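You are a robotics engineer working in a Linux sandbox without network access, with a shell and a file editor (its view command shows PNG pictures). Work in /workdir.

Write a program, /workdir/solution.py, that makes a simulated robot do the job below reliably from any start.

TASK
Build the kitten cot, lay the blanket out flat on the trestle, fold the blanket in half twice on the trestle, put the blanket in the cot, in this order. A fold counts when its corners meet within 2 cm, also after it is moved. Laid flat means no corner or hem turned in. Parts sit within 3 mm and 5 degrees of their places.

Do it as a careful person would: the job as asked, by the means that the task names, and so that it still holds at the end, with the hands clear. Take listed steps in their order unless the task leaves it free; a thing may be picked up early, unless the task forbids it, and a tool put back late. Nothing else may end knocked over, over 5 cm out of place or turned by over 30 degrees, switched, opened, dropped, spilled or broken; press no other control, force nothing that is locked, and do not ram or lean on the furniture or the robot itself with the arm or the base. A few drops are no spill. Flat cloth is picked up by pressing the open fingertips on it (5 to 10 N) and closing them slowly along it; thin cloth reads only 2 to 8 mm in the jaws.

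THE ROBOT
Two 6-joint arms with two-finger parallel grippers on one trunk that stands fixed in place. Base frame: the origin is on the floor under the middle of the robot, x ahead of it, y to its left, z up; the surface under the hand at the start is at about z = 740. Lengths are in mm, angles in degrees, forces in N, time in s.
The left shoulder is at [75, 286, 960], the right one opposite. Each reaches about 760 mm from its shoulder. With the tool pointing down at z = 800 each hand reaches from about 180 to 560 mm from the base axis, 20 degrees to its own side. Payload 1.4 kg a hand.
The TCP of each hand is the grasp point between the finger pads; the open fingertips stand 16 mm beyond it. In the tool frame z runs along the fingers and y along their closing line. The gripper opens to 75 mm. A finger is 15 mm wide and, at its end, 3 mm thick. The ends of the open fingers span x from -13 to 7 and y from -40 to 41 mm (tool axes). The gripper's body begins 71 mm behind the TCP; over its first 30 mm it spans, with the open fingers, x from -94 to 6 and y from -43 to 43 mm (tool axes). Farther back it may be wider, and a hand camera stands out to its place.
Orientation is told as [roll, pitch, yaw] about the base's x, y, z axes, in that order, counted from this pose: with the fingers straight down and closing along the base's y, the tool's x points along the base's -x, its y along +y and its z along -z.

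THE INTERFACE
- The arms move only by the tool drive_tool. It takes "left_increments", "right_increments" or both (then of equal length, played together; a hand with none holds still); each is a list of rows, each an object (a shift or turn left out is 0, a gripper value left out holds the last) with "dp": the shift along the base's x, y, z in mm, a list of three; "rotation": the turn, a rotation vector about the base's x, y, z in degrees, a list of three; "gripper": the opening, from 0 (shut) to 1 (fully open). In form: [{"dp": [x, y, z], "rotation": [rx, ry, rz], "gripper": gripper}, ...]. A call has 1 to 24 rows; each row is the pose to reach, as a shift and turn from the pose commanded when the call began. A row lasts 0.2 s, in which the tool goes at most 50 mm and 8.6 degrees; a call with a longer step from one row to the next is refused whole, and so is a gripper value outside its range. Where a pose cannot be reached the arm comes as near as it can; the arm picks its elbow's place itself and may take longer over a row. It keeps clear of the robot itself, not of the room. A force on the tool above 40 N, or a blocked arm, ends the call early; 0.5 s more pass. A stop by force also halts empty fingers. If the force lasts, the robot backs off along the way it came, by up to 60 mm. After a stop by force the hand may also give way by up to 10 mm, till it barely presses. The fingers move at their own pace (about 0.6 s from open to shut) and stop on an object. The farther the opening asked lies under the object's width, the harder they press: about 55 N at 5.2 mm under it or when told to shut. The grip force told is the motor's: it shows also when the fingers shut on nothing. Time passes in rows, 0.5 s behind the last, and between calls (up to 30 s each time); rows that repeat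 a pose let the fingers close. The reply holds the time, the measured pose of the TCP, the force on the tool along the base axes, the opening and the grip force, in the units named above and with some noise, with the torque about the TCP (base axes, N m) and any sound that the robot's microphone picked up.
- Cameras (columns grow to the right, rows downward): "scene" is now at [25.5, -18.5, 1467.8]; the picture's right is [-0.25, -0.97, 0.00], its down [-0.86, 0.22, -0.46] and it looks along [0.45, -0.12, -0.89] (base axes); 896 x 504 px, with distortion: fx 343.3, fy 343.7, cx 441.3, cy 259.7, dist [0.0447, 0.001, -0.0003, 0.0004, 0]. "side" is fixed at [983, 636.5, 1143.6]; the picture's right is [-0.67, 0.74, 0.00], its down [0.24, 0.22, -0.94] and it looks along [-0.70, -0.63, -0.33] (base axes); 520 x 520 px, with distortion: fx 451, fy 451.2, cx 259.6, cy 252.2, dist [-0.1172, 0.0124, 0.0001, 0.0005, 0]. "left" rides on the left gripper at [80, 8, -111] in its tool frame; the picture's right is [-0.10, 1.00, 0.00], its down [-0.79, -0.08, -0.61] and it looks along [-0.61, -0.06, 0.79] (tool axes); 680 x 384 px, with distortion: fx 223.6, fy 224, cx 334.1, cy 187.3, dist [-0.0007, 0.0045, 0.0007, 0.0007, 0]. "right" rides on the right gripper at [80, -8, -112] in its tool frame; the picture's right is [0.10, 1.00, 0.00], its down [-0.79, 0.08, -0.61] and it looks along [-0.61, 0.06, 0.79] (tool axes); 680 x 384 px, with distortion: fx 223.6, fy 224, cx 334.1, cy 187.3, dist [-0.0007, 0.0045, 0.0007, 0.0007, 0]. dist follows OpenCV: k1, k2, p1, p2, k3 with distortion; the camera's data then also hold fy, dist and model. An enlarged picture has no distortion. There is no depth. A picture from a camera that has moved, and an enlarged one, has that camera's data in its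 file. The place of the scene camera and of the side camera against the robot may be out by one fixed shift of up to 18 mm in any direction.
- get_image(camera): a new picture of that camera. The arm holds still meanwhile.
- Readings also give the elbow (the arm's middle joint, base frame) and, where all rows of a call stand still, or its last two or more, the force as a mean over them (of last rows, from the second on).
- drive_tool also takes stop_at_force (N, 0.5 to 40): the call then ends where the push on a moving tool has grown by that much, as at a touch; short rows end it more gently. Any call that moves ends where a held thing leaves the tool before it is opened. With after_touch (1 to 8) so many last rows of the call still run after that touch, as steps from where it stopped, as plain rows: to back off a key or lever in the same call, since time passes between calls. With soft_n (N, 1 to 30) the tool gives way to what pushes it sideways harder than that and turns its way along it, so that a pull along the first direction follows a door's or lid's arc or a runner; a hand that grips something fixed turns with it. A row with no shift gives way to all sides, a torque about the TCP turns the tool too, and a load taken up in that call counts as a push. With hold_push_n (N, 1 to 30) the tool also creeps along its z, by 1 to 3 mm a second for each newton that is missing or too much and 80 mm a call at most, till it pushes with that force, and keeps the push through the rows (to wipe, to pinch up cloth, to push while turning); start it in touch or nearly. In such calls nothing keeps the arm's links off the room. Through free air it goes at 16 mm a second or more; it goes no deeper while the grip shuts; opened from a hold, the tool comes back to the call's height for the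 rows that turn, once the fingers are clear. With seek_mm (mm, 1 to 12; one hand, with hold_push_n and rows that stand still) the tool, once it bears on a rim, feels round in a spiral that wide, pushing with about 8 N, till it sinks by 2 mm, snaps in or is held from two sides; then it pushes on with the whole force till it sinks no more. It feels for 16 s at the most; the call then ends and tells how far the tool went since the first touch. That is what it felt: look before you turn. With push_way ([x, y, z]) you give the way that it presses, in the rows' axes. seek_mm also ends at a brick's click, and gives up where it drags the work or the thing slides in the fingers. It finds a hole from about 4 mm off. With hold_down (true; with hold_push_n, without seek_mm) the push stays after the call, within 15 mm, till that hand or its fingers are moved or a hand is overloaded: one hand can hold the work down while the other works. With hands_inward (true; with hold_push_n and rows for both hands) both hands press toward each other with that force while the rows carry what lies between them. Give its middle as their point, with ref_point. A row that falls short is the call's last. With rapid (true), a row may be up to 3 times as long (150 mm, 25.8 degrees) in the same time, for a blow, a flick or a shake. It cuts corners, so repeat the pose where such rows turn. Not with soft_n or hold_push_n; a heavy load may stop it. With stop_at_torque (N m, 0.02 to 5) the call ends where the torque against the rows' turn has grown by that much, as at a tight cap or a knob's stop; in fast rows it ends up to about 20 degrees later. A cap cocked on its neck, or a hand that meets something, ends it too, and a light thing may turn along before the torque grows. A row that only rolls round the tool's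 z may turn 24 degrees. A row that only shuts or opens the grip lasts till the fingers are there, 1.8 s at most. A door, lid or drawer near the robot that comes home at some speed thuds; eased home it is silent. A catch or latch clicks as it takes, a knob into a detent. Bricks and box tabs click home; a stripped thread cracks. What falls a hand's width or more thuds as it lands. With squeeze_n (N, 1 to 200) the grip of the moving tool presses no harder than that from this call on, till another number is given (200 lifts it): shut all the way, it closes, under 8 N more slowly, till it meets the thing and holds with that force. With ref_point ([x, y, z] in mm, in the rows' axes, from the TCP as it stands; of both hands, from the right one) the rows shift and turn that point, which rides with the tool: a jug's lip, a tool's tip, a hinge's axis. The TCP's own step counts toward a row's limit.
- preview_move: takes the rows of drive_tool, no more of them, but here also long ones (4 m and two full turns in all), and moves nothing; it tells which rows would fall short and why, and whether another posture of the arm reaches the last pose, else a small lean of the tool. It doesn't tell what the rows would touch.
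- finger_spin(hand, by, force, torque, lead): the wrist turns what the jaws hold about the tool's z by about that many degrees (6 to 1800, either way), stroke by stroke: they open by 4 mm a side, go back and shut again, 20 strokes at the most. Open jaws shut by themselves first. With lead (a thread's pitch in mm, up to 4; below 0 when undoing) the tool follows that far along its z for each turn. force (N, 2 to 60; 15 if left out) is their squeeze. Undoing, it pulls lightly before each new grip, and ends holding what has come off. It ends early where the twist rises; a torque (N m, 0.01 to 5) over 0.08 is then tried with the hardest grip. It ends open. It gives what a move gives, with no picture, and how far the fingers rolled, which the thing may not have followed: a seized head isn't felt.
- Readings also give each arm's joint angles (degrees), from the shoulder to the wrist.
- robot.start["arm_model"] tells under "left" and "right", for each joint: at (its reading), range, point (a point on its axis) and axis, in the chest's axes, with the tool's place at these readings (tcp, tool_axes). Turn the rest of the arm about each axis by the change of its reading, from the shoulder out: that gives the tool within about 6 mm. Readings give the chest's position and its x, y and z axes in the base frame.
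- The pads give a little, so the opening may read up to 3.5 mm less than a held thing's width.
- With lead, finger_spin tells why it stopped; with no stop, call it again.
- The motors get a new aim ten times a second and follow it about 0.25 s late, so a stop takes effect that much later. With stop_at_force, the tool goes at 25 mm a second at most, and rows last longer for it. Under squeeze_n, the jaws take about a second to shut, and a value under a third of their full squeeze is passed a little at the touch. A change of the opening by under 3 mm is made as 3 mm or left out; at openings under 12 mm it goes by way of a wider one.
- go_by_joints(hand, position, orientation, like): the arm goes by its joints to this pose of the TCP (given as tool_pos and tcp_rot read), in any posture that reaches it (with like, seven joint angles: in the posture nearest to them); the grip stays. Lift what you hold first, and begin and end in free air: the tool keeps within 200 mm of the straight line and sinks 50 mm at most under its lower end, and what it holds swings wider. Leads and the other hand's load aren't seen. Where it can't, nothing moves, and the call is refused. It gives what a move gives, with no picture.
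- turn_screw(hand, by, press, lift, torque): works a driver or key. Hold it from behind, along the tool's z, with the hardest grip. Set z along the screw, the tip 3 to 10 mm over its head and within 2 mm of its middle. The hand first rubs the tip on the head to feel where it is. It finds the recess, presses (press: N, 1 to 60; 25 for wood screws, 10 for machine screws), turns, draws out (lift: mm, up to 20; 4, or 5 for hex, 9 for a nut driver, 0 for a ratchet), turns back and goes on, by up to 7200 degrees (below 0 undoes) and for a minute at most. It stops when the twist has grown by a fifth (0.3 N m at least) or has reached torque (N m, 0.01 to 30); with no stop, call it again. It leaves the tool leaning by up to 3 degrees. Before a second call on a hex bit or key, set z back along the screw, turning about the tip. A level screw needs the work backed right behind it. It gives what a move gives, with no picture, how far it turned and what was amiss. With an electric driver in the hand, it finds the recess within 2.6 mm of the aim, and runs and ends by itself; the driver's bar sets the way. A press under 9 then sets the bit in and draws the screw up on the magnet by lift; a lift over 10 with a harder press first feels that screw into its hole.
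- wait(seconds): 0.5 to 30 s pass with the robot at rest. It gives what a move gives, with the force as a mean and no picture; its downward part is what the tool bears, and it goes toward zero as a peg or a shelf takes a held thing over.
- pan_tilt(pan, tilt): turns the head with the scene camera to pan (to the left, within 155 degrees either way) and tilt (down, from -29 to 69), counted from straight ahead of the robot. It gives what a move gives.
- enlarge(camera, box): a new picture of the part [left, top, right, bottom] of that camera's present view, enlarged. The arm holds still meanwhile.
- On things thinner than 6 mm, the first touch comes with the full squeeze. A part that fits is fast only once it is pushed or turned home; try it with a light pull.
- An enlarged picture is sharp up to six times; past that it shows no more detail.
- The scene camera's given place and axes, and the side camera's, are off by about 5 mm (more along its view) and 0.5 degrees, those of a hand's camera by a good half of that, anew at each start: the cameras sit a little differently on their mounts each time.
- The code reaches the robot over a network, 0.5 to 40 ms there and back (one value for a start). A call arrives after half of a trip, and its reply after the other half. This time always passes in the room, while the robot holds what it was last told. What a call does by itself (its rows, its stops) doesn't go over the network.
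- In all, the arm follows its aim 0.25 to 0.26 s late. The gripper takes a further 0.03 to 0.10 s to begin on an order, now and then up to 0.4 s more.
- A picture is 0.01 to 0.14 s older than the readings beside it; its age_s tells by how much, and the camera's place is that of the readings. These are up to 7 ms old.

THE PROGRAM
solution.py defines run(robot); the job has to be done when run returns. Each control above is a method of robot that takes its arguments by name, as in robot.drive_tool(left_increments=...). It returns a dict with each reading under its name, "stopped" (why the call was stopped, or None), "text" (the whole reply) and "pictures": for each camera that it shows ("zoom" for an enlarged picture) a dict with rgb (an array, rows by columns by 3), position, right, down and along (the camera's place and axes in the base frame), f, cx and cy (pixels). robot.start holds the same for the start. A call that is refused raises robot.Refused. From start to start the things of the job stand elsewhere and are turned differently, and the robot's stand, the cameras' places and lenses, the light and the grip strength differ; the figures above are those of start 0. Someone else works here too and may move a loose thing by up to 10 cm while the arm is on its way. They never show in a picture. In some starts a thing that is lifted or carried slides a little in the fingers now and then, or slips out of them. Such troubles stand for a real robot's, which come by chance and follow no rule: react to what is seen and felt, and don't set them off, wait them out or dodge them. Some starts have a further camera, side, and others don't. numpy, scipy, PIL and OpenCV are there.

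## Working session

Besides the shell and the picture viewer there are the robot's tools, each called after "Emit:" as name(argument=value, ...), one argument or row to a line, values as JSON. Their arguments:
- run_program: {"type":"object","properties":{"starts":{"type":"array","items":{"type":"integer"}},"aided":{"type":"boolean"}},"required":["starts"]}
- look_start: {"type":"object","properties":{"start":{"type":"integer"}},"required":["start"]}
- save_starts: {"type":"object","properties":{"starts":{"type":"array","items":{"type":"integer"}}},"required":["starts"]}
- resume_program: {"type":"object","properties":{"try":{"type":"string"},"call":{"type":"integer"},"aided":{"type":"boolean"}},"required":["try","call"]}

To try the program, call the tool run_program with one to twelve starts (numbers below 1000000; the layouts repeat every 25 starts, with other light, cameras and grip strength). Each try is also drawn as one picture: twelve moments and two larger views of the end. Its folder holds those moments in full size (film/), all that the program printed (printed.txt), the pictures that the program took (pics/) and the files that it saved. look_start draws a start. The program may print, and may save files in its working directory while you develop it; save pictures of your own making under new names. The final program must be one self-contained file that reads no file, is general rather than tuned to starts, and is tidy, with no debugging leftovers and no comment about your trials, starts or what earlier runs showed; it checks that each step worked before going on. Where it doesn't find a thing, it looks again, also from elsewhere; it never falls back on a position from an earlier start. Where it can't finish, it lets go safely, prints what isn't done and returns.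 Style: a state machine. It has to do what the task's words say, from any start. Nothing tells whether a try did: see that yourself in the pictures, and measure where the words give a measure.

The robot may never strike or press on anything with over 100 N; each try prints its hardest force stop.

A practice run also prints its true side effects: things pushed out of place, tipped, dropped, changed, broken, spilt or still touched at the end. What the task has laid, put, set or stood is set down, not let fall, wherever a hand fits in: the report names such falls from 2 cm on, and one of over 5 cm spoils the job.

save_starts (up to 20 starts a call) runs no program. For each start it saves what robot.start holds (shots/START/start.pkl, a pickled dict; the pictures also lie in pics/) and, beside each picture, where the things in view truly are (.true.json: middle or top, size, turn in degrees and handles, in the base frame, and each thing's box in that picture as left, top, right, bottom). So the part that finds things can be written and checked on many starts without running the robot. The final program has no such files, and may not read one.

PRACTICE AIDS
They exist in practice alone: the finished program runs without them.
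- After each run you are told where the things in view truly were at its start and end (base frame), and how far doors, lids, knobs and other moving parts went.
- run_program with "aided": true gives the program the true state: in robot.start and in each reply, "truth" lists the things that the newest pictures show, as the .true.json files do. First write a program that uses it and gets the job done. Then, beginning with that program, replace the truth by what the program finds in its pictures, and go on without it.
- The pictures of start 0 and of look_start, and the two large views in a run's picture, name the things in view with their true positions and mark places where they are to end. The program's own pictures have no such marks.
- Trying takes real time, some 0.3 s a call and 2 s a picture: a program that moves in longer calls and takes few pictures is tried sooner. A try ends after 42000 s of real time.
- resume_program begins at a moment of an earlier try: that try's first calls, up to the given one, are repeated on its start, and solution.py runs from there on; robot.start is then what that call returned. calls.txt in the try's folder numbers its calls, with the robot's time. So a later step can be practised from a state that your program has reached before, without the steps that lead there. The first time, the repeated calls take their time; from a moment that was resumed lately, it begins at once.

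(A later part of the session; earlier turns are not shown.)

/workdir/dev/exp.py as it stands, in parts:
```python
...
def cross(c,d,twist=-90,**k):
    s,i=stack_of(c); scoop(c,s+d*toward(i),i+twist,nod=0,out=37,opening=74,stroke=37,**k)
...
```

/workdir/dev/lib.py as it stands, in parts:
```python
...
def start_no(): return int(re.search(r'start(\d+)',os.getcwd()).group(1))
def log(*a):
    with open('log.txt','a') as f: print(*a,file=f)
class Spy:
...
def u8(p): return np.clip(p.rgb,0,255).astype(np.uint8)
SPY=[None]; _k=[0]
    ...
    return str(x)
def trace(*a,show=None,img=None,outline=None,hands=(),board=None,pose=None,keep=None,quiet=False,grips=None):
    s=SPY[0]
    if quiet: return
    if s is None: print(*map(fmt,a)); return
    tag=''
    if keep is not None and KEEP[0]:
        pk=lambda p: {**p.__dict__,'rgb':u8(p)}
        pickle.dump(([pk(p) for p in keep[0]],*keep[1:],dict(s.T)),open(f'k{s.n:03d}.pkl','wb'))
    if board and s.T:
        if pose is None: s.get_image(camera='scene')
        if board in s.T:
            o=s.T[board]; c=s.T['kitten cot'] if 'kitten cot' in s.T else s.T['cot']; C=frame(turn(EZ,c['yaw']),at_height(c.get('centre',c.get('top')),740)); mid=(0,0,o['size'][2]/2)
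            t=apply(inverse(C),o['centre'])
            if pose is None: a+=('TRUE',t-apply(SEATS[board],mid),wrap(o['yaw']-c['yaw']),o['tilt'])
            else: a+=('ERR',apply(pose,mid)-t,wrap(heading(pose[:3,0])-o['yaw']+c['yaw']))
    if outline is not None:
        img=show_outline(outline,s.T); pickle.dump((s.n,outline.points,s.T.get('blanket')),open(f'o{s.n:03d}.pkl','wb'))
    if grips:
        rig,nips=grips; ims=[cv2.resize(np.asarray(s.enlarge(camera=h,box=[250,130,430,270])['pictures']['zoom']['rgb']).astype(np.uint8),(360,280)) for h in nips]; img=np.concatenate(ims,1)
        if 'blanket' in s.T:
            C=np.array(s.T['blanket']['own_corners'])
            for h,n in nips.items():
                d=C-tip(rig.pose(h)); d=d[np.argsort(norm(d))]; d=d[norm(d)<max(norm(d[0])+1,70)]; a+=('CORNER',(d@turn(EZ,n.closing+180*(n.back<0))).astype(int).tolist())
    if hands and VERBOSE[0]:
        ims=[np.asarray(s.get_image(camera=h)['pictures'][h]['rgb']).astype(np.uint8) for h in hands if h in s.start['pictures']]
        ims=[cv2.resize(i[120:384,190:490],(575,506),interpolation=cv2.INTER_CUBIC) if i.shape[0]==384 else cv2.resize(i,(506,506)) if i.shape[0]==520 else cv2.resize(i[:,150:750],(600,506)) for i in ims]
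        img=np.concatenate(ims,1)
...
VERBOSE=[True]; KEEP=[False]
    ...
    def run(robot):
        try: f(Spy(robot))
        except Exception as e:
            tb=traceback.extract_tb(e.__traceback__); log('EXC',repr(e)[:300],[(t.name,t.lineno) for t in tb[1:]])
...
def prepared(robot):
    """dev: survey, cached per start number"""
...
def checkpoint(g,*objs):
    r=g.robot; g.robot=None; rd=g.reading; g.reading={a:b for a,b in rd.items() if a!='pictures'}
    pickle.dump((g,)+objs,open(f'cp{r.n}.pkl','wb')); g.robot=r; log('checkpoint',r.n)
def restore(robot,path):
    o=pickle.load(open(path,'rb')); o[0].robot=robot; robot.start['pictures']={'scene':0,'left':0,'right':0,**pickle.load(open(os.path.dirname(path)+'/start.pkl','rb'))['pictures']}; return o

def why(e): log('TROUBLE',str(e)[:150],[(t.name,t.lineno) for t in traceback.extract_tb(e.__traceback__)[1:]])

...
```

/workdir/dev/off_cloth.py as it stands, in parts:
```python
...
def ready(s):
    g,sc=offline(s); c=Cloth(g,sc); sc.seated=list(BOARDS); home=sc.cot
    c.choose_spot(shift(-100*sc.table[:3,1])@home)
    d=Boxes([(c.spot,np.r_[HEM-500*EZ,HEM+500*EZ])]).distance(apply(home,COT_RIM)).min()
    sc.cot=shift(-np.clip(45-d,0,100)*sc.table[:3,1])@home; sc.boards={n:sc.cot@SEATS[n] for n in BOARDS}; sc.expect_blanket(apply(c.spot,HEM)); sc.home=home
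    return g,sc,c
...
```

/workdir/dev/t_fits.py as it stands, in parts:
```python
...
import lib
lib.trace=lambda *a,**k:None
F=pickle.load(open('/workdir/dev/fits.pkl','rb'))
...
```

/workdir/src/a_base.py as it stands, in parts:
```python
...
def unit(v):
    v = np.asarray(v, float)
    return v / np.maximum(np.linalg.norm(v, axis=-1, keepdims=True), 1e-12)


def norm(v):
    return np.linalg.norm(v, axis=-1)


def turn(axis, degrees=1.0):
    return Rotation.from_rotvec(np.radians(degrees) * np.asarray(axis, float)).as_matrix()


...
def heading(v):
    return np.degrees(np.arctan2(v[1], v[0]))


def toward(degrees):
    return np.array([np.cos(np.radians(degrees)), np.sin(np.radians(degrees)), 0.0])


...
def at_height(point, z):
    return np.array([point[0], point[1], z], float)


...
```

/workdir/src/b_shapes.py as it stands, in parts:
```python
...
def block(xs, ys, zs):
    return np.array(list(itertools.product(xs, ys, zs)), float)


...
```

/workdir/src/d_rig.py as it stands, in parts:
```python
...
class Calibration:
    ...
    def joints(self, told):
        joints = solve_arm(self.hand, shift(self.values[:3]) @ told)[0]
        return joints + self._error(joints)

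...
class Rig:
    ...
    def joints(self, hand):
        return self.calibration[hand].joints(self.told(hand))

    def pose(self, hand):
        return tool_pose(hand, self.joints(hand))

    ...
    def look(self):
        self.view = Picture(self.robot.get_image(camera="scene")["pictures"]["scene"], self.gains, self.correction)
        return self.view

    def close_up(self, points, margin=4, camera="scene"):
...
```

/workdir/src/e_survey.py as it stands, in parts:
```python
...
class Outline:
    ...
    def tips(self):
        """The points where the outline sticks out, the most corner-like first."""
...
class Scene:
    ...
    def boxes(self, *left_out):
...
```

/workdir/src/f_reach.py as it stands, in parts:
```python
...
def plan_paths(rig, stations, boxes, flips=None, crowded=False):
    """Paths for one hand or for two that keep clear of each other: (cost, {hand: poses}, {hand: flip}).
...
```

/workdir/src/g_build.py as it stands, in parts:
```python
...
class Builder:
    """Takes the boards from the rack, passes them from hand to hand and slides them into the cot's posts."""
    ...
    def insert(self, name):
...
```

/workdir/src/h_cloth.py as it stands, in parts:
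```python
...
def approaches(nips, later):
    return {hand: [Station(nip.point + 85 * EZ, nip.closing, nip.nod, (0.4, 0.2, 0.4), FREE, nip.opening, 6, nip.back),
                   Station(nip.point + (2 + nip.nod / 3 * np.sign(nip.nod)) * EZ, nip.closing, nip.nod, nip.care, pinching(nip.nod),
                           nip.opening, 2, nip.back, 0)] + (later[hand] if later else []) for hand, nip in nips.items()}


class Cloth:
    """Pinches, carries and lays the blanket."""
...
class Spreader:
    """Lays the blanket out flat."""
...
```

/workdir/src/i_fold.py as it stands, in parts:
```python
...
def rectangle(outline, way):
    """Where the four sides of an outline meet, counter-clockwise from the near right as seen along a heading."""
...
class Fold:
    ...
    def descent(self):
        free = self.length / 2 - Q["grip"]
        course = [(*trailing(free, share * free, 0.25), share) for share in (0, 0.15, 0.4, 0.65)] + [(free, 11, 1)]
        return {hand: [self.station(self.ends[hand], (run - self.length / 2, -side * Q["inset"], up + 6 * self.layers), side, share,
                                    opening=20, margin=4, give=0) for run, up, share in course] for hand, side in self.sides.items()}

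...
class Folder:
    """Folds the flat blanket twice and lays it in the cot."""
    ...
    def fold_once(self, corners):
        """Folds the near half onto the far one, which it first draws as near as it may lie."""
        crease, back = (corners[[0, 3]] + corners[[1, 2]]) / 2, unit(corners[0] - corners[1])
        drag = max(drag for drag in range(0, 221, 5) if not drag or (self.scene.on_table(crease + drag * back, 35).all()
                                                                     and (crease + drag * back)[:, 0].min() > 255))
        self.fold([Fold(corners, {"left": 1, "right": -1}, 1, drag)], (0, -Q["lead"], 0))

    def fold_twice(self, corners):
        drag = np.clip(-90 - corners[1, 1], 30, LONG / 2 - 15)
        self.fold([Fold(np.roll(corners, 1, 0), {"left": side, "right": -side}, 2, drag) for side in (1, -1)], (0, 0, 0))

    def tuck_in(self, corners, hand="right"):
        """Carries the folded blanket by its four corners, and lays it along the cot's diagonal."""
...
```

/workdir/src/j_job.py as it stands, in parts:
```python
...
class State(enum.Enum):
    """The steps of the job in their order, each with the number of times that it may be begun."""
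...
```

```bash
cd /workdir; python3 - <<'E'
s=open('dev/lib.py').read()
s=s.replace("quiet=False,grips=None):","quiet=False,grips=None,stage=None,job=None):")
s=s.replace("    if grips:\n","""    if stage:
        c,f=stage; p=c.rig.close_up(np.array([e+turn(EZ,f.way)@v for e in f.ends.values() for v in block((50,-f.length/2-50),(-40,40),[0])]),0); C=np.array(s.T['blanket']['own_corners'],float); A=turn(EZ,f.way); tips={h:tip(c.rig.pose(h)) for h in HANDS}
        pickle.dump(({**p.__dict__,'rgb':u8(p)},C,f,tips,{h:c.rig.joints(h) for h in HANDS}),open(f's{s.n:03d}.pkl','wb')); i=lambda v:np.round(v).astype(int).tolist()
        for h in HANDS:
            near=C[np.abs((C-f.ends[h])@A[:,1])<90]; near=near[np.argsort(near[:,2])]
            a+=(h[0],'tip',i((tips[h]-f.ends[h])@A),'off',i((tips[h]-tip(c.rig.goal[h]))@A),'z',c.rig.goal[h][:3,2]@A,'C',i((near-f.ends[h])@A))
        img=cv2.resize(u8(p),(p.size[0]*400//p.size[1],400),interpolation=cv2.INTER_AREA)
    if job:
        j,st=job; c=j.cloth; tag={'FOLD_ONCE':'FLAT','FOLD_TWICE':'1','TUCK_IN':'2','WITHDRAW':'COT'}.get(st.name)
        if tag and not j.setbacks:
            try: j.outline=j.outline or c.look(); fold_state(c,j.outline,tag)
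            except Exception as e: why(e)
        tag=''; checkpoint(j.rig,j,st)
        if st.name in HALT: raise SystemError('halt')
    if grips:
""")
s+='''
HALT=[]
def fold_state(c,o,tag):
    """offsets from the bottom corner: along the long side outward, across outward, height"""
    C=np.array(SPY[0].T['blanket']['own_corners'],float); way=c.way() if tag!='COT' else heading(c.scene.cot[:3,0]); R=rectangle(o,way); sides=norm(np.roll(R,-1,0)-R).astype(int)
    u=unit(R[1]+R[0]-R[2]-R[3]); A=np.array([u,np.cross(EZ,u),EZ]).T; rel=lambda i,j:((C[c.ids[i]]-at_height(C[c.ids[j]],740))@A).round().astype(int).tolist()
    if tag=='FLAT': c.ids=[int(np.argmin(norm(C-r))) for r in R]; D=(C[c.ids]-R)[:,:2]; log('FOLD0',sides,norm(D-np.median(D,0)).astype(int),C[c.ids,2].astype(int)-740,SPY[0].T['blanket']['lies_open']); return R
    if tag=='1': log('FOLD1',sides,'A',rel(3,2),'B',rel(0,1))
    else: log('FOLD'+tag,sides,rel(0,1),rel(3,1),rel(2,1),'max',int(max(norm((a-b)[:2]) for a in C for b in C)))
    ps=[c.rig.close_up(R[k]+block((-75,45),(-60,60),[10])+(0,15*s,0),0) for k,s in ((1,1),(2,-1))[:1+(tag=='1')]] if tag!='COT' else [c.rig.close_up(C.mean(0)+block((-60,60),(-60,60),[0]),0)]
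    pickle.dump((tag,[{**p.__dict__,'rgb':u8(p)} for p in [o.picture]+ps],R,C[c.ids]),open(f'z{SPY[0].n:03d}.pkl','wb')); trace('zoom',img=np.concatenate([cv2.resize(u8(p),(500,500),interpolation=cv2.INTER_AREA) for p in ps],1))
    return R
def whole(robot,first='FETCH_BOARD'):
    g,sc=prepared(robot); j=Job(robot); j.rig,j.scene,j.home=g,sc,sc.cot; j.builder,j.cloth=Builder(g,sc),Cloth(g,sc); j.spreader,j.folder=Spreader(j.cloth),Folder(j.cloth)
    j.run(State[first]); return j
def again(robot,run,call):
    g,j,st=restore(robot,f'/workdir/runs/{run}_start{start_no()}/cp{call}.pkl'); j.begun[st]-=1; return j,st
'''
open('dev/lib.py','w').write(s)
E
cat > dev/off_fold.py <<'E'
import sys; sys.path.insert(0,'/workdir/dev')
from off_cloth import *
import lib
lib.trace=lambda *a,**k:None
def fold(self,folds,lead):
    c=self.cloth
    for f in folds:
        cost,paths,flips=plan_paths(c.rig,approaches(f.nips,{h:f.lift[h]+f.descent()[h] for h in HANDS}),c.scene.boxes('table','blanket'))
        print('   ',f.layers,f.sides['left'],round(cost,1),[(f.ends[h][:2].astype(int),flips[h],paths[h][1][:3,2],paths[h][-1][:3,2]) for h in HANDS] if paths else '')
    self.last=f
Folder.fold=fold
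for s in map(int,sys.argv[1:]):
    try:
        g,sc,c=ready(s); t=time.time(); F=Folder(c); print(s,c.spot[:2,3],int(c.way()))
        F.fold_once(np.array([c.at(x,y) for x,y in ((-195,-258),(195,-258),(195,258),(-195,258))]))
        e=F.last.ends; u=200*toward(c.way()); F.fold_twice(np.array([e['right']-u,e['right'],e['left'],e['left']-u]))
        e=F.last.ends; u=265*toward(c.way(90)); F.tuck_in(np.array([e['left'],e['right'],e['right']+u,e['left']+u]))
    except Trouble as e: print(s,e,[(t.name,t.lineno) for t in traceback.extract_tb(e.__traceback__)[1:3]])
E
sed -i 's/^lib.trace=lambda \*a,\*\*k:None/lib.trace=lib.film=lambda *a,**k:None/' dev/off_fold.py
(timeout 560 python3 dev/off_fold.py 1 2 21 23 > /tmp/a.txt 2>&1 &) ; timeout 560 python3 dev/off_fold.py 0 13 19 6 > /tmp/b.txt 2>&1; sleep 10; cat /tmp/a.txt /tmp/b.txt | sed 's/array//g; s/  */ /g'
```

```text
1 [432. -52.] 0
 1 1 13.4 [(([452, 206]), 1, ([-0.2, -0.2, -1. ]), ([-0.4, -0.1, -0.9])), (([ 452, -310]), 1, ([-0.1, -0. , -1. ]), ([-0.3, 0.3, -0.9]))]
 2 1 20.3 [(([452, -90]), 1, ([ 0. , -0.1, -1. ]), ([-0.3, -0.5, -0.8])), (([252, -90]), 1, ([ 0.1, 0.2, -1. ]), ([-0. , 0.3, -1. ]))]
 2 -1 44.1 [(([252, -90]), 1, ([-0.1, -0.2, -1. ]), ([ 0.1, -0.2, -1. ])), (([452, -90]), 0, ([-0.1, 0.7, -0.7]), ([-0.4, 0.4, -0.8]))]
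2 [ 506. -134.] 0
 1 1 8.9 [(([491, 124]), 0, ([-0.1, -0.1, -1. ]), ([-0.1, -0.4, -0.9])), (([ 491, -392]), 1, ([ 0. , -0.1, -1. ]), ([-0.1, 0.1, -1. ]))]
 2 1 16.4 [(([ 491, -147]), 1, ([ 0.1, -0.3, -1. ]), ([-0. , -0.4, -0.9])), (([ 291, -147]), 1, ([ 0.2, 0.1, -1. ]), ([ 0.1, 0.4, -0.9]))]
 2 -1 42.3 [(([ 291, -147]), 1, ([ 0.1, -0.1, -1. ]), ([ 0.3, -0. , -1. ])), (([ 491, -147]), 0, ([-0.1, 0.6, -0.8]), ([-0.3, 0.5, -0.8]))]
21 [ 432. -224.] 0
 1 1 13.6 [(([452, 34]), 0, ([-0.4, -0.4, -0.8]), ([-0.1, -0.4, -0.9])), (([ 452, -482]), 0, ([ 0.1, -0.3, -0.9]), ([-0.4, -0.3, -0.9]))]
 2 1 20.4 [(([ 452, -237]), 1, ([ 0.1, -0.3, -1. ]), ([ 0.1, -0.5, -0.8])), (([ 251, -237]), 1, ([ 0.1, -0. , -1. ]), ([-0. , 0.6, -0.8]))]
 2 -1 17.4 [(([ 251, -237]), 1, ([-0.1, -0.2, -1. ]), ([ 0.3, -0.3, -0.9])), (([ 452, -237]), 1, ([-0.2, 0.3, -0.9]), ([ 0. , 0.6, -0.8]))]
23 [376. -48.] 0
 1 1 33.7 [(([451, 210]), 1, ([-0.4, 0. , -0.9]), ([-0.4, 0.1, -0.9])), (([ 451, -306]), 0, ([-0.4, -0. , -0.9]), ([-0.4, 0.2, -0.9]))]
 2 1 23.8 [(([451, -90]), 1, ([-0. , -0.2, -1. ]), ([-0.3, -0.5, -0.8])), (([251, -90]), 1, ([ 0.1, 0.2, -1. ]), ([-0. , 0.3, -1. ]))]
 2 -1 44.4 [(([251, -90]), 1, ([-0.1, -0.2, -1. ]), ([ 0.1, -0.2, -1. ])), (([451, -90]), 0, ([-0.1, 0.7, -0.7]), ([-0.4, 0.4, -0.8]))]
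0 [418. -82.] 0
 1 1 18.0 [(([453, 176]), 0, ([-0.4, -0.4, -0.8]), ([-0.1, -0.4, -0.9])), (([ 453, -340]), 1, ([-0.1, -0. , -1. ]), ([-0.1, 0.1, -1. ]))]
 2 1 18.8 [(([453, -95]), 1, ([ 0.1, -0.3, -1. ]), ([-0.3, -0.5, -0.8])), (([252, -95]), 1, ([ 0.2, 0.1, -1. ]), ([-0. , 0.3, -1. ]))]
 2 -1 43.1 [(([252, -95]), 1, ([-0. , -0.1, -1. ]), ([ 0.1, -0.2, -1. ])), (([453, -95]), 0, ([-0.2, 0.7, -0.7]), ([-0.4, 0.4, -0.8]))]
13 [432. 0.] 0
 1 1 10.7 [(([452, 258]), 1, ([-0.2, -0.2, -1. ]), ([-0.4, -0.5, -0.8])), (([ 452, -258]), 1, ([-0.2, 0.4, -0.9]), ([-0.3, 0.3, -0.9]))]
 2 1 20.8 [(([452, -90]), 1, ([ 0. , -0.1, -1. ]), ([-0.3, -0.5, -0.8])), (([252, -90]), 1, ([ 0.2, 0.4, -0.9]), ([-0. , 0.3, -1. ]))]
 2 -1 49.3 [(([252, -90]), 1, ([-0.1, -0.2, -1. ]), ([ 0.1, -0.2, -1. ])), (([452, -90]), 0, ([ 0. , 0.7, -0.7]), ([-0.4, 0.4, -0.8]))]
19 [ 420. -204.] 0
 1 1 13.6 [(([455, 54]), 0, ([-0.5, -0.3, -0.8]), ([-0.1, -0.4, -0.9])), (([ 455, -462]), 0, ([-0. , -0.2, -1. ]), ([-0.3, -0.1, -1. ]))]
 2 1 21.4 [(([ 455, -217]), 1, ([ 0. , -0.2, -1. ]), ([-0. , -0.7, -0.7])), (([ 254, -217]), 1, ([ 0.1, -0. , -1. ]), ([-0. , 0.3, -1. ]))]
 2 -1 15.9 [(([ 254, -217]), 1, ([-0. , -0.1, -1. ]), ([ 0. , -0.3, -1. ])), (([ 455, -217]), 1, ([-0.2, 0.3, -0.9]), ([-0.3, 0.6, -0.8]))]
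6 [517.4 215.2] 45
 1 1 inf 
 2 1 20.4 [(([738, 114]), 1, ([-0.1, -0.1, -1. ]), ([ 0.5, -0.4, -0.7])), (([597, -27]), 1, ([ 0.1, 0.7, -0.7]), ([ 0.6, 0.3, -0.7]))]
 2 -1 inf 
6 the blanket is out of reach [('tuck_in', 130), ('take', 98)]
```

```bash
cd /workdir; cat > solution.py <<'E'
import sys; sys.path.insert(0,'/workdir/dev')
from lib import *
@guard
def run(robot):
    VERBOSE[0]=False; whole(robot); log('END')
E
```

```text
(no output)
```

Emit:
run_program(
  starts=[0,1,2,4,5,7,9,10,11,13,14,19],
  aided=true,
)

```text
start 0: the program ran to its end; ended at 992 s after 472 calls; force stops 0; side effects: none; picture: runs/055_start0/film.png
truly, at the start (base frame, mm): headboard middle [354.0, 291.0, 820.0], turned 15.0 degrees; footboard middle [367.0, 243.0, 781.0], turned 15.0 degrees; blanket middle [349.0, -56.0, 763.0], its own corners [[323.0, 18.0, 747.0], [434.0, 46.0, 752.0], [327.0, -59.0, 794.0], [191.0, -143.0, 743.0]], 22% lying open; trestle top [530.0, 0.0, 740.0], turned -90.0 degrees; cot top [385.0, -420.0, 768.0], turned -90.0 degrees; board rack middle [361.0, 267.0, 753.0], turned 15.0 degrees; kitten cot middle [385.0, -420.0, 782.0], turned -90.0 degrees
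truly, at the end (base frame, mm): headboard middle [570.0, -516.0, 843.0], turned -89.0 degrees; footboard middle [226.0, -523.0, 803.0], turned -89.0 degrees; blanket middle [374.0, -79.0, 743.0], its own corners [[174.0, -336.0, 746.0], [570.0, -335.0, 743.0], [563.0, 180.0, 743.0], [184.0, 179.0, 749.0]], 100% lying open; trestle top [530.0, 0.0, 740.0], turned -90.0 degrees; cot top [398.0, -521.0, 768.0], turned -89.0 degrees
Could not lay the blanket out flat: no long edge of the blanket was found.
Could not lay the blanket out flat: stopped in row 24 (left hand): the held thing left the tool; the commanded pose is now the measured one.
Could not fold the blanket in half: the blanket is out of reach.
Could not fold the blanket in half: the blanket is out of reach.
Could not fold the blanket in half: the blanket is out of reach.
Could not fold the blanket in half: the blanket is out of reach.
Could not fold the blanket in half: the blanket is out of reach.
Could not fold the blanket in half: the blanket is out of reach.
Not done: fold the blanket in half; fold the blanket in half again; put the blanket in the cot; take the hands clear.

start 1: the program ran to its end; ended at 508 s after 280 calls; force stops 1, the hardest at 40 N; side effects: none; picture: runs/055_start1/film.png
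truly, at the start (base frame, mm): headboard middle [470.0, 336.0, 820.0], turned 25.0 degrees; footboard middle [492.0, 290.0, 781.0], turned 25.0 degrees; blanket middle [458.0, -65.0, 763.0], its own corners [[430.0, 16.0, 743.0], [577.0, 16.0, 752.0], [407.0, -172.0, 749.0], [282.0, -104.0, 743.0]], 25% lying open; trestle top [580.0, -50.0, 740.0], turned -90.0 degrees; cot top [435.0, -470.0, 768.0], turned -90.0 degrees; board rack middle [481.0, 313.0, 753.0], turned 25.0 degrees; kitten cot middle [435.0, -470.0, 782.0], turned -90.0 degrees
truly, at the end (base frame, mm): headboard middle [626.0, -512.0, 843.0], turned -92.0 degrees; footboard middle [282.0, -504.0, 803.0], turned -92.0 degrees; blanket middle [466.0, -477.0, 792.0], its own corners [[336.0, -587.0, 771.0], [330.0, -577.0, 793.0], [438.0, -432.0, 771.0], [341.0, -593.0, 776.0]], 21% lying open; trestle top [580.0, -50.0, 740.0], turned -90.0 degrees; cot top [454.0, -508.0, 768.0], turned -92.0 degrees
Could not take the boards from the rack: stopped in row 1 (right hand): the force on the tool passed its limit at 40 N (the readings are from after the stop); the commanded pose is now the measured one.

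start 2: the program ran to its end; ended at 710 s after 352 calls; force stops 0; side effects: none; picture: runs/055_start2/film.png
truly, at the start (base frame, mm): headboard middle [417.0, 280.0, 820.0], turned 17.0 degrees; footboard middle [431.0, 232.0, 781.0], turned 17.0 degrees; blanket middle [506.0, -104.0, 765.0], its own corners [[486.0, -22.0, 744.0], [596.0, -6.0, 753.0], [450.0, -110.0, 793.0], [344.0, -177.0, 743.0]], 21% lying open; trestle top [630.0, -100.0, 740.0], turned -90.0 degrees; cot top [485.0, -520.0, 768.0], turned -90.0 degrees; board rack middle [424.0, 256.0, 753.0], turned 17.0 degrees
truly, at the end (base frame, mm): headboard middle [709.0, -595.0, 843.0], turned -91.0 degrees; footboard middle [365.0, -589.0, 803.0], turned -91.0 degrees; blanket middle [581.0, -512.0, 789.0], its own corners [[563.0, -417.0, 795.0], [443.0, -675.0, 772.0], [408.0, -639.0, 775.0], [618.0, -355.0, 743.0]], 28% lying open; trestle top [630.0, -100.0, 740.0], turned -90.0 degrees; cot top [537.0, -591.0, 768.0], turned -91.0 degrees

start 4: the program ran to its end; ended at 1557 s after 717 calls; force stops 0; side effects: none; picture: runs/055_start4/film.png
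truly, at the start (base frame, mm): headboard middle [493.0, 247.0, 820.0], turned -26.0 degrees; footboard middle [471.0, 202.0, 781.0], turned -26.0 degrees; blanket middle [419.0, -7.0, 761.0], its own corners [[394.0, 79.0, 743.0], [541.0, 69.0, 753.0], [489.0, -196.0, 743.0], [244.0, -32.0, 743.0]], 30% lying open; trestle top [580.0, -50.0, 740.0], turned -90.0 degrees; cot top [435.0, -470.0, 768.0], turned -90.0 degrees; board rack middle [482.0, 224.0, 753.0], turned -26.0 degrees; kitten cot middle [435.0, -470.0, 782.0], turned -90.0 degrees
truly, at the end (base frame, mm): headboard middle [619.0, -567.0, 843.0], turned -89.0 degrees; footboard middle [275.0, -572.0, 803.0], turned -89.0 degrees; blanket middle [348.0, -148.0, 761.0], its own corners [[347.0, -307.0, 749.0], [285.0, -403.0, 743.0], [391.0, -158.0, 793.0], [253.0, 128.0, 761.0]], 21% lying open; trestle top [580.0, -50.0, 740.0], turned -90.0 degrees; cot top [447.0, -570.0, 768.0], turned -89.0 degrees
Could not lay the blanket out flat: no long edge of the blanket was found.
Could not lay the blanket out flat: stopped in row 22 (right hand): the arm was blocked (arm near the robot's body); the commanded pose is now the measured one.
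Could not lay the blanket out flat: stopped in row 15 (right hand): the arm was blocked (arm near the robot's body); the commanded pose is now the measured one.
Could not lay the blanket out flat: no long edge of the blanket was found.
Could not lay the blanket out flat: no long edge of the blanket was found.
Could not lay the blanket out flat: no corner of the blanket is within reach.
Could not lay the blanket out flat: no corner of the blanket is within reach.
Could not lay the blanket out flat: no corner of the blanket is within reach.
Could not lay the blanket out flat: no corner of the blanket is within reach.
Could not lay the blanket out flat: no corner of the blanket is within reach.
Could not lay the blanket out flat: no corner of the blanket is within reach.
Could not lay the blanket out flat: no corner of the blanket is within reach.
Not done: lay the blanket out flat; fold the blanket in half; fold the blanket in half again; put the blanket in the cot; take the hands clear.

start 5: the program ran to its end; ended at 1250 s after 586 calls; force stops 6, the hardest at 120 N; side effects: none; picture: runs/055_start5/film.png
truly, at the start (base frame, mm): headboard middle [437.0, 333.0, 820.0], turned 25.0 degrees; footboard middle [459.0, 287.0, 781.0], turned 25.0 degrees; blanket middle [459.0, 56.0, 764.0], its own corners [[414.0, 122.0, 743.0], [558.0, 147.0, 755.0], [442.0, 23.0, 809.0], [294.0, -7.0, 743.0]], 24% lying open; trestle top [580.0, 50.0, 740.0], turned -90.0 degrees; cot top [435.0, -370.0, 768.0], turned -90.0 degrees; board rack middle [448.0, 310.0, 753.0], turned 25.0 degrees; kitten cot middle [435.0, -370.0, 782.0], turned -90.0 degrees
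truly, at the end (base frame, mm): headboard middle [669.0, -478.0, 843.0], turned -90.0 degrees; footboard middle [325.0, -476.0, 803.0], turned -90.0 degrees; blanket middle [422.0, -52.0, 743.0], its own corners [[599.0, -318.0, 743.0], [212.0, -294.0, 751.0], [235.0, 213.0, 750.0], [628.0, 197.0, 743.0]], 100% lying open; trestle top [580.0, 50.0, 740.0], turned -90.0 degrees; cot top [497.0, -476.0, 768.0], turned -90.0 degrees
Could not lay the blanket out flat: no long edge of the blanket was found.
Could not lay the blanket out flat: no long edge of the blanket was found.
Could not lay the blanket out flat: stopped in row 5 (left hand): the held thing left the tool; the commanded pose is now the measured one.
Could not lay the blanket out flat: no corner of the blanket is within reach.
Could not lay the blanket out flat: no corner of the blanket is within reach.
Could not lay the blanket out flat: no corner of the blanket is within reach.
Could not fold the blanket in half: stopped in row 24 (right hand): the force on the tool passed its limit at 40 N (the readings are from after the stop); the commanded pose is now the measured one.
Could not fold the blanket in half: stopped in row 2 (right hand): the force on the tool passed its limit at 56 N (the readings are from after the stop); the commanded pose is now the measured one.
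Could not fold the blanket in half: stopped in row 2 (right hand): the force on the tool passed its limit at 65 N (the readings are from after the stop); the commanded pose is now the measured one.
Could not fold the blanket in half: stopped in row 12 (right hand): the force on the tool passed its limit at 120 N (the readings are from after the stop); the commanded pose is now the measured one.
Could not fold the blanket in half: stopped in row 2 (right hand): the force on the tool passed its limit at 56 N (the readings are from after the stop); the commanded pose is now the measured one.
Could not fold the blanket in half: stopped in row 3 (right hand): the force on the tool passed its limit at 56 N (the readings are from after the stop); the commanded pose is now the measured one.
Not done: fold the blanket in half; fold the blanket in half again; put the blanket in the cot; take the hands clear.

start 7: the program ran to its end; ended at 884 s after 433 calls; force stops 0; side effects: none; picture: runs/055_start7/film.png
truly, at the start (base frame, mm): headboard middle [397.0, 224.0, 820.0], turned -14.0 degrees; footboard middle [384.0, 175.0, 781.0], turned -14.0 degrees; blanket middle [460.0, -151.0, 763.0], its own corners [[419.0, -65.0, 760.0], [515.0, -27.0, 756.0], [447.0, -177.0, 804.0], [308.0, -254.0, 743.0]], 24% lying open; trestle top [580.0, -150.0, 740.0], turned -90.0 degrees; cot top [435.0, -570.0, 768.0], turned -90.0 degrees; board rack middle [391.0, 199.0, 753.0], turned -14.0 degrees; kitten cot middle [435.0, -570.0, 782.0], turned -90.0 degrees
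truly, at the end (base frame, mm): headboard middle [608.0, -623.0, 843.0], turned -90.0 degrees; footboard middle [263.0, -622.0, 803.0], turned -90.0 degrees; blanket middle [461.0, -581.0, 784.0], its own corners [[336.0, -700.0, 771.0], [340.0, -685.0, 770.0], [467.0, -456.0, 743.0], [309.0, -706.0, 777.0]], 29% lying open; trestle top [580.0, -150.0, 740.0], turned -90.0 degrees; cot top [435.0, -623.0, 768.0], turned -90.0 degrees
Could not lay the blanket out flat: no long edge of the blanket was found.

start 9: the program ran to its end; ended at 2223 s after 1004 calls; force stops 0; side effects: none; picture: runs/055_start9/film.png
truly, at the start (base frame, mm): headboard middle [361.0, 245.0, 820.0], turned 12.0 degrees; footboard middle [371.0, 196.0, 781.0], turned 12.0 degrees; blanket middle [426.0, -223.0, 765.0], its own corners [[401.0, -138.0, 743.0], [542.0, -142.0, 745.0], [389.0, -215.0, 781.0], [243.0, -272.0, 744.0]], 22% lying open; trestle top [580.0, -150.0, 740.0], turned -90.0 degrees; cot top [435.0, -570.0, 768.0], turned -90.0 degrees; board rack middle [366.0, 221.0, 753.0], turned 12.0 degrees; kitten cot middle [435.0, -570.0, 782.0], turned -90.0 degrees
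truly, at the end (base frame, mm): headboard middle [617.0, -579.0, 843.0], turned -91.0 degrees; footboard middle [273.0, -571.0, 803.0], turned -91.0 degrees; blanket middle [351.0, -245.0, 767.0], its own corners [[429.0, -213.0, 743.0], [303.0, -208.0, 744.0], [418.0, -332.0, 743.0], [372.0, -250.0, 755.0]], 18% lying open; trestle top [580.0, -150.0, 740.0], turned -90.0 degrees; cot top [445.0, -575.0, 768.0], turned -91.0 degrees
Could not lay the blanket out flat: no long edge of the blanket was found.
Could not lay the blanket out flat: no long edge of the blanket was found.
Could not lay the blanket out flat: no long edge of the blanket was found.
Could not lay the blanket out flat: a pose was out of reach.
Could not lay the blanket out flat: no long edge of the blanket was found.
Could not lay the blanket out flat: no long edge of the blanket was found.
Could not lay the blanket out flat: no long edge of the blanket was found.
Could not lay the blanket out flat: no corner of the blanket is within reach.
Not done: lay the blanket out flat; fold the blanket in half; fold the blanket in half again; put the blanket in the cot; take the hands clear.

start 10: the program ran to its end; ended at 824 s after 426 calls; force stops 0; side effects: none; picture: runs/055_start10/film.png
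truly, at the start (base frame, mm): headboard middle [463.0, 463.0, 820.0], turned -6.0 degrees; footboard middle [457.0, 413.0, 781.0], turned -6.0 degrees; blanket middle [383.0, -77.0, 764.0], its own corners [[328.0, -23.0, 744.0], [468.0, 27.0, 755.0], [359.0, -96.0, 789.0], [228.0, -168.0, 743.0]], 23% lying open; trestle top [530.0, 0.0, 740.0], turned -90.0 degrees; cot top [385.0, -420.0, 768.0], turned -90.0 degrees; board rack middle [460.0, 438.0, 753.0], turned -6.0 degrees; kitten cot middle [385.0, -420.0, 782.0], turned -90.0 degrees
truly, at the end (base frame, mm): headboard middle [568.0, -515.0, 843.0], turned -89.0 degrees; footboard middle [225.0, -521.0, 803.0], turned -89.0 degrees; blanket middle [403.0, -488.0, 788.0], its own corners [[269.0, -600.0, 804.0], [275.0, -603.0, 778.0], [277.0, -609.0, 771.0], [379.0, -443.0, 777.0]], 22% lying open; trestle top [530.0, 0.0, 740.0], turned -90.0 degrees; cot top [396.0, -519.0, 768.0], turned -89.0 degrees

start 11: the program ran to its end; ended at 1178 s after 642 calls; force stops 0; side effects: none; picture: runs/055_start11/film.png
truly, at the start (base frame, mm): headboard middle [535.0, 256.0, 820.0], turned 7.0 degrees; footboard middle [541.0, 207.0, 781.0], turned 7.0 degrees; blanket middle [450.0, -88.0, 767.0], its own corners [[430.0, -6.0, 743.0], [568.0, -9.0, 749.0], [424.0, -54.0, 805.0], [267.0, -115.0, 743.0]], 20% lying open; trestle top [630.0, -100.0, 740.0], turned -90.0 degrees; cot top [485.0, -520.0, 768.0], turned -90.0 degrees; board rack middle [538.0, 232.0, 753.0], turned 7.0 degrees
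truly, at the end (base frame, mm): headboard middle [719.0, -594.0, 843.0], turned -91.0 degrees; footboard middle [375.0, -585.0, 803.0], turned -92.0 degrees; blanket middle [451.0, -136.0, 759.0], its own corners [[573.0, -342.0, 743.0], [520.0, 36.0, 743.0], [497.0, 57.0, 752.0], [455.0, -294.0, 789.0]], 35% lying open; trestle top [630.0, -100.0, 740.0], turned -90.0 degrees; cot top [547.0, -589.0, 768.0], turned -91.0 degrees
Could not slide the boards into the cot's posts: the footboard does not go into the posts.
Could not lay the blanket out flat: no corner of the blanket is within reach.
Could not lay the blanket out flat: no long edge of the blanket was found.
Could not lay the blanket out flat: no corner of the blanket is within reach.
Could not lay the blanket out flat: no corner of the blanket is within reach.
Could not lay the blanket out flat: no corner of the blanket is within reach.
Could not lay the blanket out flat: no corner of the blanket is within reach.
Could not lay the blanket out flat: no corner of the blanket is within reach.
Could not lay the blanket out flat: no corner of the blanket is within reach.
Could not lay the blanket out flat: no corner of the blanket is within reach.
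Could not lay the blanket out flat: no corner of the blanket is within reach.
Could not lay the blanket out flat: no corner of the blanket is within reach.
Could not lay the blanket out flat: no corner of the blanket is within reach.
Could not lay the blanket out flat: no corner of the blanket is within reach.
Not done: lay the blanket out flat; fold the blanket in half; fold the blanket in half again; put the blanket in the cot; take the hands clear.

start 13: the program ran to its end; ended at 649 s after 396 calls; force stops 1, the hardest at 43 N; side effects: none; picture: runs/055_start13/film.png
truly, at the start (base frame, mm): headboard middle [379.0, 435.0, 820.0], turned 20.0 degrees; footboard middle [396.0, 388.0, 781.0], turned 20.0 degrees; blanket middle [426.0, 14.0, 764.0], its own corners [[366.0, 67.0, 743.0], [500.0, 126.0, 754.0], [414.0, -8.0, 799.0], [269.0, -83.0, 743.0]], 23% lying open; trestle top [580.0, 50.0, 740.0], turned -90.0 degrees; cot top [435.0, -370.0, 768.0], turned -90.0 degrees; board rack middle [387.0, 411.0, 753.0], turned 20.0 degrees; kitten cot middle [435.0, -370.0, 782.0], turned -90.0 degrees
truly, at the end (base frame, mm): headboard middle [655.0, -469.0, 843.0], turned -92.0 degrees; footboard middle [311.0, -461.0, 803.0], turned -92.0 degrees; blanket middle [468.0, -451.0, 783.0], its own corners [[335.0, -549.0, 777.0], [339.0, -539.0, 792.0], [370.0, -533.0, 771.0], [335.0, -539.0, 771.0]], 24% lying open; trestle top [580.0, 50.0, 740.0], turned -90.0 degrees; cot top [482.0, -465.0, 768.0], turned -92.0 degrees
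Could not slide the boards into the cot's posts: stopped in row 2 (right hand): the force on the tool passed its limit at 43 N (the readings are from after the stop); the commanded pose is now the measured one.

start 14: the program ran to its end; ended at 382 s after 250 calls; force stops 0; side effects: none; picture: runs/055_start14/film.png
truly, at the start (base frame, mm): headboard middle [433.0, 381.0, 820.0], turned 6.0 degrees; footboard middle [438.0, 331.0, 781.0], turned 6.0 degrees; blanket middle [411.0, -113.0, 765.0], its own corners [[376.0, -31.0, 760.0], [502.0, -15.0, 758.0], [389.0, -144.0, 819.0], [246.0, -182.0, 743.0]], 23% lying open; trestle top [580.0, -50.0, 740.0], turned -90.0 degrees; cot top [435.0, -470.0, 768.0], turned -90.0 degrees; board rack middle [435.0, 356.0, 753.0], turned 6.0 degrees; kitten cot middle [435.0, -470.0, 782.0], turned -90.0 degrees
truly, at the end (base frame, mm): headboard middle [590.0, -506.0, 843.0], turned -91.0 degrees; footboard middle [448.0, 328.0, 781.0], turned 6.0 degrees; blanket middle [394.0, -175.0, 760.0], its own corners [[522.0, -56.0, 743.0], [503.0, -293.0, 755.0], [334.0, -203.0, 805.0], [220.0, -171.0, 743.0]], 30% lying open; trestle top [580.0, -50.0, 740.0], turned -90.0 degrees; cot top [418.0, -503.0, 768.0], turned -91.0 degrees
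Could not pass the boards from hand to hand: the other hand missed the footboard.
Could not pass the boards from hand to hand: the other hand missed the footboard.
Could not pass the boards from hand to hand: the other hand missed the footboard.
Could not pass the boards from hand to hand: the other hand missed the footboard.
Could not pass the boards from hand to hand: the other hand missed the footboard.
Could not pass the boards from hand to hand: the other hand missed the footboard.
Could not pass the boards from hand to hand: the other hand missed the footboard.
Could not pass the boards from hand to hand: the other hand missed the footboard.
Could not pass the boards from hand to hand: the other hand missed the footboard.
Could not pass the boards from hand to hand: the other hand missed the footboard.
Could not pass the boards from hand to hand: the other hand missed the footboard.
Could not pass the boards from hand to hand: the other hand missed the footboard.
Could not pass the boards from hand to hand: the other hand missed the footboard.
Could not pass the boards from hand to hand: the other hand missed the footboard.
Not done: pass the boards from hand to hand; slide the boards into the cot's posts; check that the boards are seated; make room for the blanket; lay the blanket out flat; fold the blanket in half; fold the blanket in half again; put the blanket in the cot; take the hands clear.

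start 19: the program ran to its end; ended at 755 s after 384 calls; force stops 0; side effects: none; picture: runs/055_start19/film.png
truly, at the start (base frame, mm): headboard middle [404.0, 193.0, 820.0], turned -30.0 degrees; footboard middle [379.0, 150.0, 781.0], turned -30.0 degrees; blanket middle [399.0, -301.0, 765.0], its own corners [[341.0, -238.0, 743.0], [469.0, -193.0, 751.0], [357.0, -332.0, 790.0], [229.0, -377.0, 746.0]], 21% lying open; trestle top [580.0, -250.0, 740.0], turned -90.0 degrees; cot top [435.0, -670.0, 768.0], turned -90.0 degrees; board rack middle [392.0, 171.0, 753.0], turned -30.0 degrees
truly, at the end (base frame, mm): headboard middle [594.0, -659.0, 843.0], turned -85.0 degrees; footboard middle [252.0, -691.0, 803.0], turned -85.0 degrees; blanket middle [441.0, -643.0, 788.0], its own corners [[306.0, -749.0, 783.0], [296.0, -758.0, 771.0], [309.0, -755.0, 771.0], [448.0, -562.0, 779.0]], 24% lying open; trestle top [580.0, -250.0, 740.0], turned -90.0 degrees; cot top [422.0, -674.0, 768.0], turned -85.0 degrees
Could not lay the blanket out flat: no long edge of the blanket was found.
```

```bash
cd /workdir; cat > dev/sum.py <<'E'
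import sys,glob,re
short={'FETCH_BOARD':'f','PASS_BOARD':'p','INSERT_BOARD':'i','CHECK_BOARD':'c','MAKE_ROOM':'R','SPREAD':'S','FOLD_ONCE':'1','FOLD_TWICE':'2','TUCK_IN':'T','WITHDRAW':'W'}
for d in sorted(glob.glob(f'/workdir/runs/{sys.argv[1]}_start*'),key=lambda d:int(d.split('start')[1])):
    L=open(d+'/log.txt').read().split('\n'); seq=''; more=[]; t=0
    for l in L:
        m=re.search(r't=([\d.]+) r=\d+\] STATE (\w+)',l)
        if m: t=int(float(m[1])); seq+=short.get(m[2],'('+m[2].lower()+')')+(f'@{t} ' if m[2] in('MAKE_ROOM','FOLD_ONCE') else '')
        if l.startswith(('TROUBLE','EXC')): seq+='!'; more.append(re.sub(r"[()' ]",'',l[l.find('[('):]).replace('run,','').join([l[8:l.find('[(')][:75]+' ',''])[:190])
        if l.startswith('FOLD'): more.append(l.replace(', ',','))
    print(d.split('start')[1],seq,t)
    if len(sys.argv)>2: more=[m for m in more if re.search(sys.argv[2],m)]
    for m in more: print('     ',m)
E
python3 dev/sum.py 055
```

```text
0 fppicfppicR@192 SSS!S!SSSSSSS1@965 !1@969 !1@972 !1@975 !1@979 !1@982 ! 982
      no long edge of the blanket was found  [spread,132,spread,317,lay_out,307]
      stopped in row 24 (left hand): the held thing left the tool; the commanded  [spread,132,spread,317,lay_out,288,lay,164,move,156,play,115,_send,141]
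      FOLD0 [387 515 380 519] [9 0 0 1] [6 3 3 9] 1.0
      the blanket is out of reach  [fold_once,138,fold_once,109,fold,83,take,98,pinch,105,plan,86]
      the blanket is out of reach  [fold_once,138,fold_once,109,fold,83,take,98,pinch,105,plan,86]
      the blanket is out of reach  [fold_once,138,fold_once,109,fold,83,take,98,pinch,105,plan,86]
      the blanket is out of reach  [fold_once,138,fold_once,109,fold,83,take,98,pinch,105,plan,86]
      the blanket is out of reach  [fold_once,138,fold_once,109,fold,83,take,98,pinch,105,plan,86]
      the blanket is out of reach  [fold_once,138,fold_once,109,fold,83,take,98,pinch,105,plan,86]
1 f!fppicfppicR@224 SSS1@383 2TW 502
      stopped in row 1 (right hand): the force on the tool passed its limit at 40 [fetch_board,83,bring_within_reach,166,drag_cot,146,take,107,stay,160,move,156,play,115,_send,141]
      FOLD0 [393 518 390 514] [5 1 5 6] [15  3  3  3] 0.99
      FOLD1 [199 519 197 520] A [16,7,25] B [8,3,9]
      FOLD2 [202 283 200 261] [7,3,9] [37,-5,5] [20,-24,19] max 37
      FOLDCOT [198 323 160 259] [125,141,36] [128,134,31] [133,123,53] max 187
2 fppicfpicR@162 SSSS1@572 2TW 706
      FOLD0 [397 510 395 515] [9 3 7 9] [20  3  3 19] 1.0
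      FOLD1 [199 530 199 521] A [19,10,6] B [12,-4,4]
      FOLD2 [209 290 202 261] [12,-4,3] [49,-28,8] [30,-49,24] max 57
      FOLDCOT [408 248 297 203] [30,283,32] [75,260,35] [-32,-76,3] max 364
4 fppicfppicR@216 S!SS!S!S!S!S!S!S!S!S!S!S!S 1349
      no long edge of the blanket was found  [spread,132,spread,317,lay_out,307]
      stopped in row 22 (right hand): the arm was blocked (arm near the robot's b [spread,132,spread,314,take,227,grab,212,pinch,110,move,156,play,115,_send,141]
      stopped in row 15 (right hand): the arm was blocked (arm near the robot's b [spread,132,spread,314,take,227,grab,212,pinch,110,move,156,play,115,_send,141]
      no long edge of the blanket was found  [spread,132,spread,317,lay_out,307]
      no long edge of the blanket was found  [spread,132,spread,317,lay_out,307]
      no corner of the blanket is within reach  [spread,132,spread,316,take_by_the_tail,271,take,226]
      no corner of the blanket is within reach  [spread,132,spread,316,take_by_the_tail,271,take,226]
      no corner of the blanket is within reach  [spread,132,spread,316,take_by_the_tail,271,take,226]
      no corner of the blanket is within reach  [spread,132,spread,316,take_by_the_tail,271,take,226]
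      no corner of the blanket is within reach  [spread,132,spread,316,take_by_the_tail,271,take,226]
      no corner of the blanket is within reach  [spread,132,spread,316,take_by_the_tail,271,take,226]
      no corner of the blanket is within reach  [spread,132,spread,316,take_by_the_tail,271,take,226]
5 fpicfppicR@174 S!S!S!S!S!S!SS1@1173 !1@1184 !1@1196 !1@1209 !1@1221 !1@1233 ! 1233
      no long edge of the blanket was found  [spread,132,spread,317,lay_out,307]
      no long edge of the blanket was found  [spread,132,spread,317,lay_out,307]
      stopped in row 5 (left hand): the held thing left the tool; the commanded p [spread,132,spread,317,lay_out,288,lay,162,move,156,play,115,_send,141]
      no corner of the blanket is within reach  [spread,132,spread,316,take_by_the_tail,271,take,226]
      no corner of the blanket is within reach  [spread,132,spread,316,take_by_the_tail,271,take,226]
      no corner of the blanket is within reach  [spread,132,spread,316,take_by_the_tail,271,take,226]
      FOLD0 [395 509 397 517] [10  3  4  2] [11  3  3 10] 1.0
      stopped in row 24 (right hand): the force on the tool passed its limit at 4 [fold_once,138,fold_once,109,fold,83,take,98,pinch,110,move,156,play,115,_send,141]
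      stopped in row 2 (right hand): the force on the tool passed its limit at 56 [fold_once,138,fold_once,109,fold,83,take,98,pinch,114,stay,160,move,156,play,115,_send,141]
      stopped in row 2 (right hand): the force on the tool passed its limit at 65 [fold_once,138,fold_once,109,fold,83,take,98,pinch,114,stay,160,move,156,play,115,_send,141]
      stopped in row 12 (right hand): the force on the tool passed its limit at 1 [fold_once,138,fold_once,109,fold,83,take,98,pinch,110,move,156,play,115,_send,141]
      stopped in row 2 (right hand): the force on the tool passed its limit at 56 [fold_once,138,fold_once,109,fold,83,take,98,pinch,114,stay,160,move,156,play,115,_send,141]
      stopped in row 3 (right hand): the force on the tool passed its limit at 56 [fold_once,138,fold_once,109,fold,83,take,98,pinch,114,stay,160,move,156,play,115,_send,141]
7 fppicfppicR@207 S!SSSSSS1@754 2TW 880
      no long edge of the blanket was found  [spread,132,spread,317,lay_out,307]
      FOLD0 [397 514 391 511] [6 0 0 6] [ 7  3  3 11] 0.99
      FOLD1 [196 537 198 517] A [27,30,15] B [20,11,12]
      FOLD2 [204 288 228 259] [19,13,3] [16,26,19] [-129,-75,19] max 177
      FOLDCOT [398 267 213 330] [0,16,31] [25,28,37] [-71,-252,3] max 295
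9 fppicfppicR@191 S!S!SSS!S!SSS!SSS!S!S! 2178
      no long edge of the blanket was found  [spread,132,spread,317,lay_out,307]
      no long edge of the blanket was found  [spread,132,spread,317,lay_out,307]
      no long edge of the blanket was found  [spread,132,spread,317,lay_out,307]
      a pose was out of reach  [spread,132,spread,317,lay_out,285,stretch,149,move,156,play,115,_send,141]
      no long edge of the blanket was found  [spread,132,spread,317,lay_out,307]
      no long edge of the blanket was found  [spread,132,spread,317,lay_out,307]
      no long edge of the blanket was found  [spread,132,spread,317,lay_out,307]
      no corner of the blanket is within reach  [spread,132,spread,316,take_by_the_tail,271,take,226]
10 fppppicfppicR@253 SSSSSS1@693 2TW 821
      FOLD0 [387 508 399 514] [ 2  2 10  9] [ 6  3  4 17] 0.99
      FOLD1 [199 531 192 510] A [28,11,8] B [20,25,3]
      FOLD2 [207 267 202 260] [19,24,5] [18,23,15] [18,2,19] max 30
      FOLDCOT [199 315 177 263] [132,144,31] [133,137,38] [138,133,64] max 194
11 fpicfppi!pppicR@329 S!S!S!S!S!S!S!S!S!S!S!S!S!S 1078
      the footboard does not go into the posts  [insert_board,94,insert,363]
      no corner of the blanket is within reach  [spread,132,spread,316,take_by_the_tail,271,take,226]
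      no long edge of the blanket was found  [spread,132,spread,317,lay_out,307]
      no corner of the blanket is within reach  [spread,132,spread,316,take_by_the_tail,271,take,226]
      no corner of the blanket is within reach  [spread,132,spread,316,take_by_the_tail,271,take,226]
      no corner of the blanket is within reach  [spread,132,spread,316,take_by_the_tail,271,take,226]
      no corner of the blanket is within reach  [spread,132,spread,316,take_by_the_tail,271,take,226]
      no corner of the blanket is within reach  [spread,132,spread,316,take_by_the_tail,271,take,226]
      no corner of the blanket is within reach  [spread,132,spread,316,take_by_the_tail,271,take,226]
      no corner of the blanket is within reach  [spread,132,spread,316,take_by_the_tail,271,take,226]
      no corner of the blanket is within reach  [spread,132,spread,316,take_by_the_tail,271,take,226]
      no corner of the blanket is within reach  [spread,132,spread,316,take_by_the_tail,271,take,226]
      no corner of the blanket is within reach  [spread,132,spread,316,take_by_the_tail,271,take,226]
      no corner of the blanket is within reach  [spread,132,spread,316,take_by_the_tail,271,take,226]
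13 fppicfppi!picR@223 SSSS1@518 2TW 645
      stopped in row 2 (right hand): the force on the tool passed its limit at 43 [insert_board,94,insert,362,slide_in,342,bring,310,move,156,play,115,_send,141]
      FOLD0 [391 515 391 515] [16  2  1  2] [22  3  9  3] 0.98
      FOLD1 [189 533 200 519] A [20,13,17] B [13,6,3]
      FOLD2 [195 265 204 257] [15,6,3] [3,14,29] [6,-5,29] max 19
      FOLDCOT [184 274 209 264] [35,2,31] [36,12,37] [31,3,52] max 38
14 fppicfp!p!p!p!p!p!p!p!p!p!p!p!p!p! 356
      the other hand missed the footboard  [pass_board,90,pass_on,269]
      the other hand missed the footboard  [pass_board,90,pass_on,269]
      the other hand missed the footboard  [pass_board,90,pass_on,269]
      the other hand missed the footboard  [pass_board,90,pass_on,269]
      the other hand missed the footboard  [pass_board,90,pass_on,269]
      the other hand missed the footboard  [pass_board,90,pass_on,269]
      the other hand missed the footboard  [pass_board,90,pass_on,269]
      the other hand missed the footboard  [pass_board,90,pass_on,269]
      the other hand missed the footboard  [pass_board,90,pass_on,269]
      the other hand missed the footboard  [pass_board,90,pass_on,269]
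      the other hand missed the footboard  [pass_board,90,pass_on,269]
      the other hand missed the footboard  [pass_board,90,pass_on,269]
      the other hand missed the footboard  [pass_board,90,pass_on,269]
      the other hand missed the footboard  [pass_board,90,pass_on,269]
19 fppicfppicR@192 SSS!SS1@618 2TW 751
      no long edge of the blanket was found  [spread,132,spread,317,lay_out,307]
      FOLD0 [395 513 398 519] [ 1  1  6 10] [ 5  3  3 11] 1.0
      FOLD1 [189 525 196 524] A [20,20,11] B [5,8,19]
      FOLD2 [200 278 210 263] [7,10,9] [33,8,10] [14,-11,18] max 34
      FOLDCOT [206 290 188 261] [166,170,31] [180,171,31] [168,164,43] max 248
```

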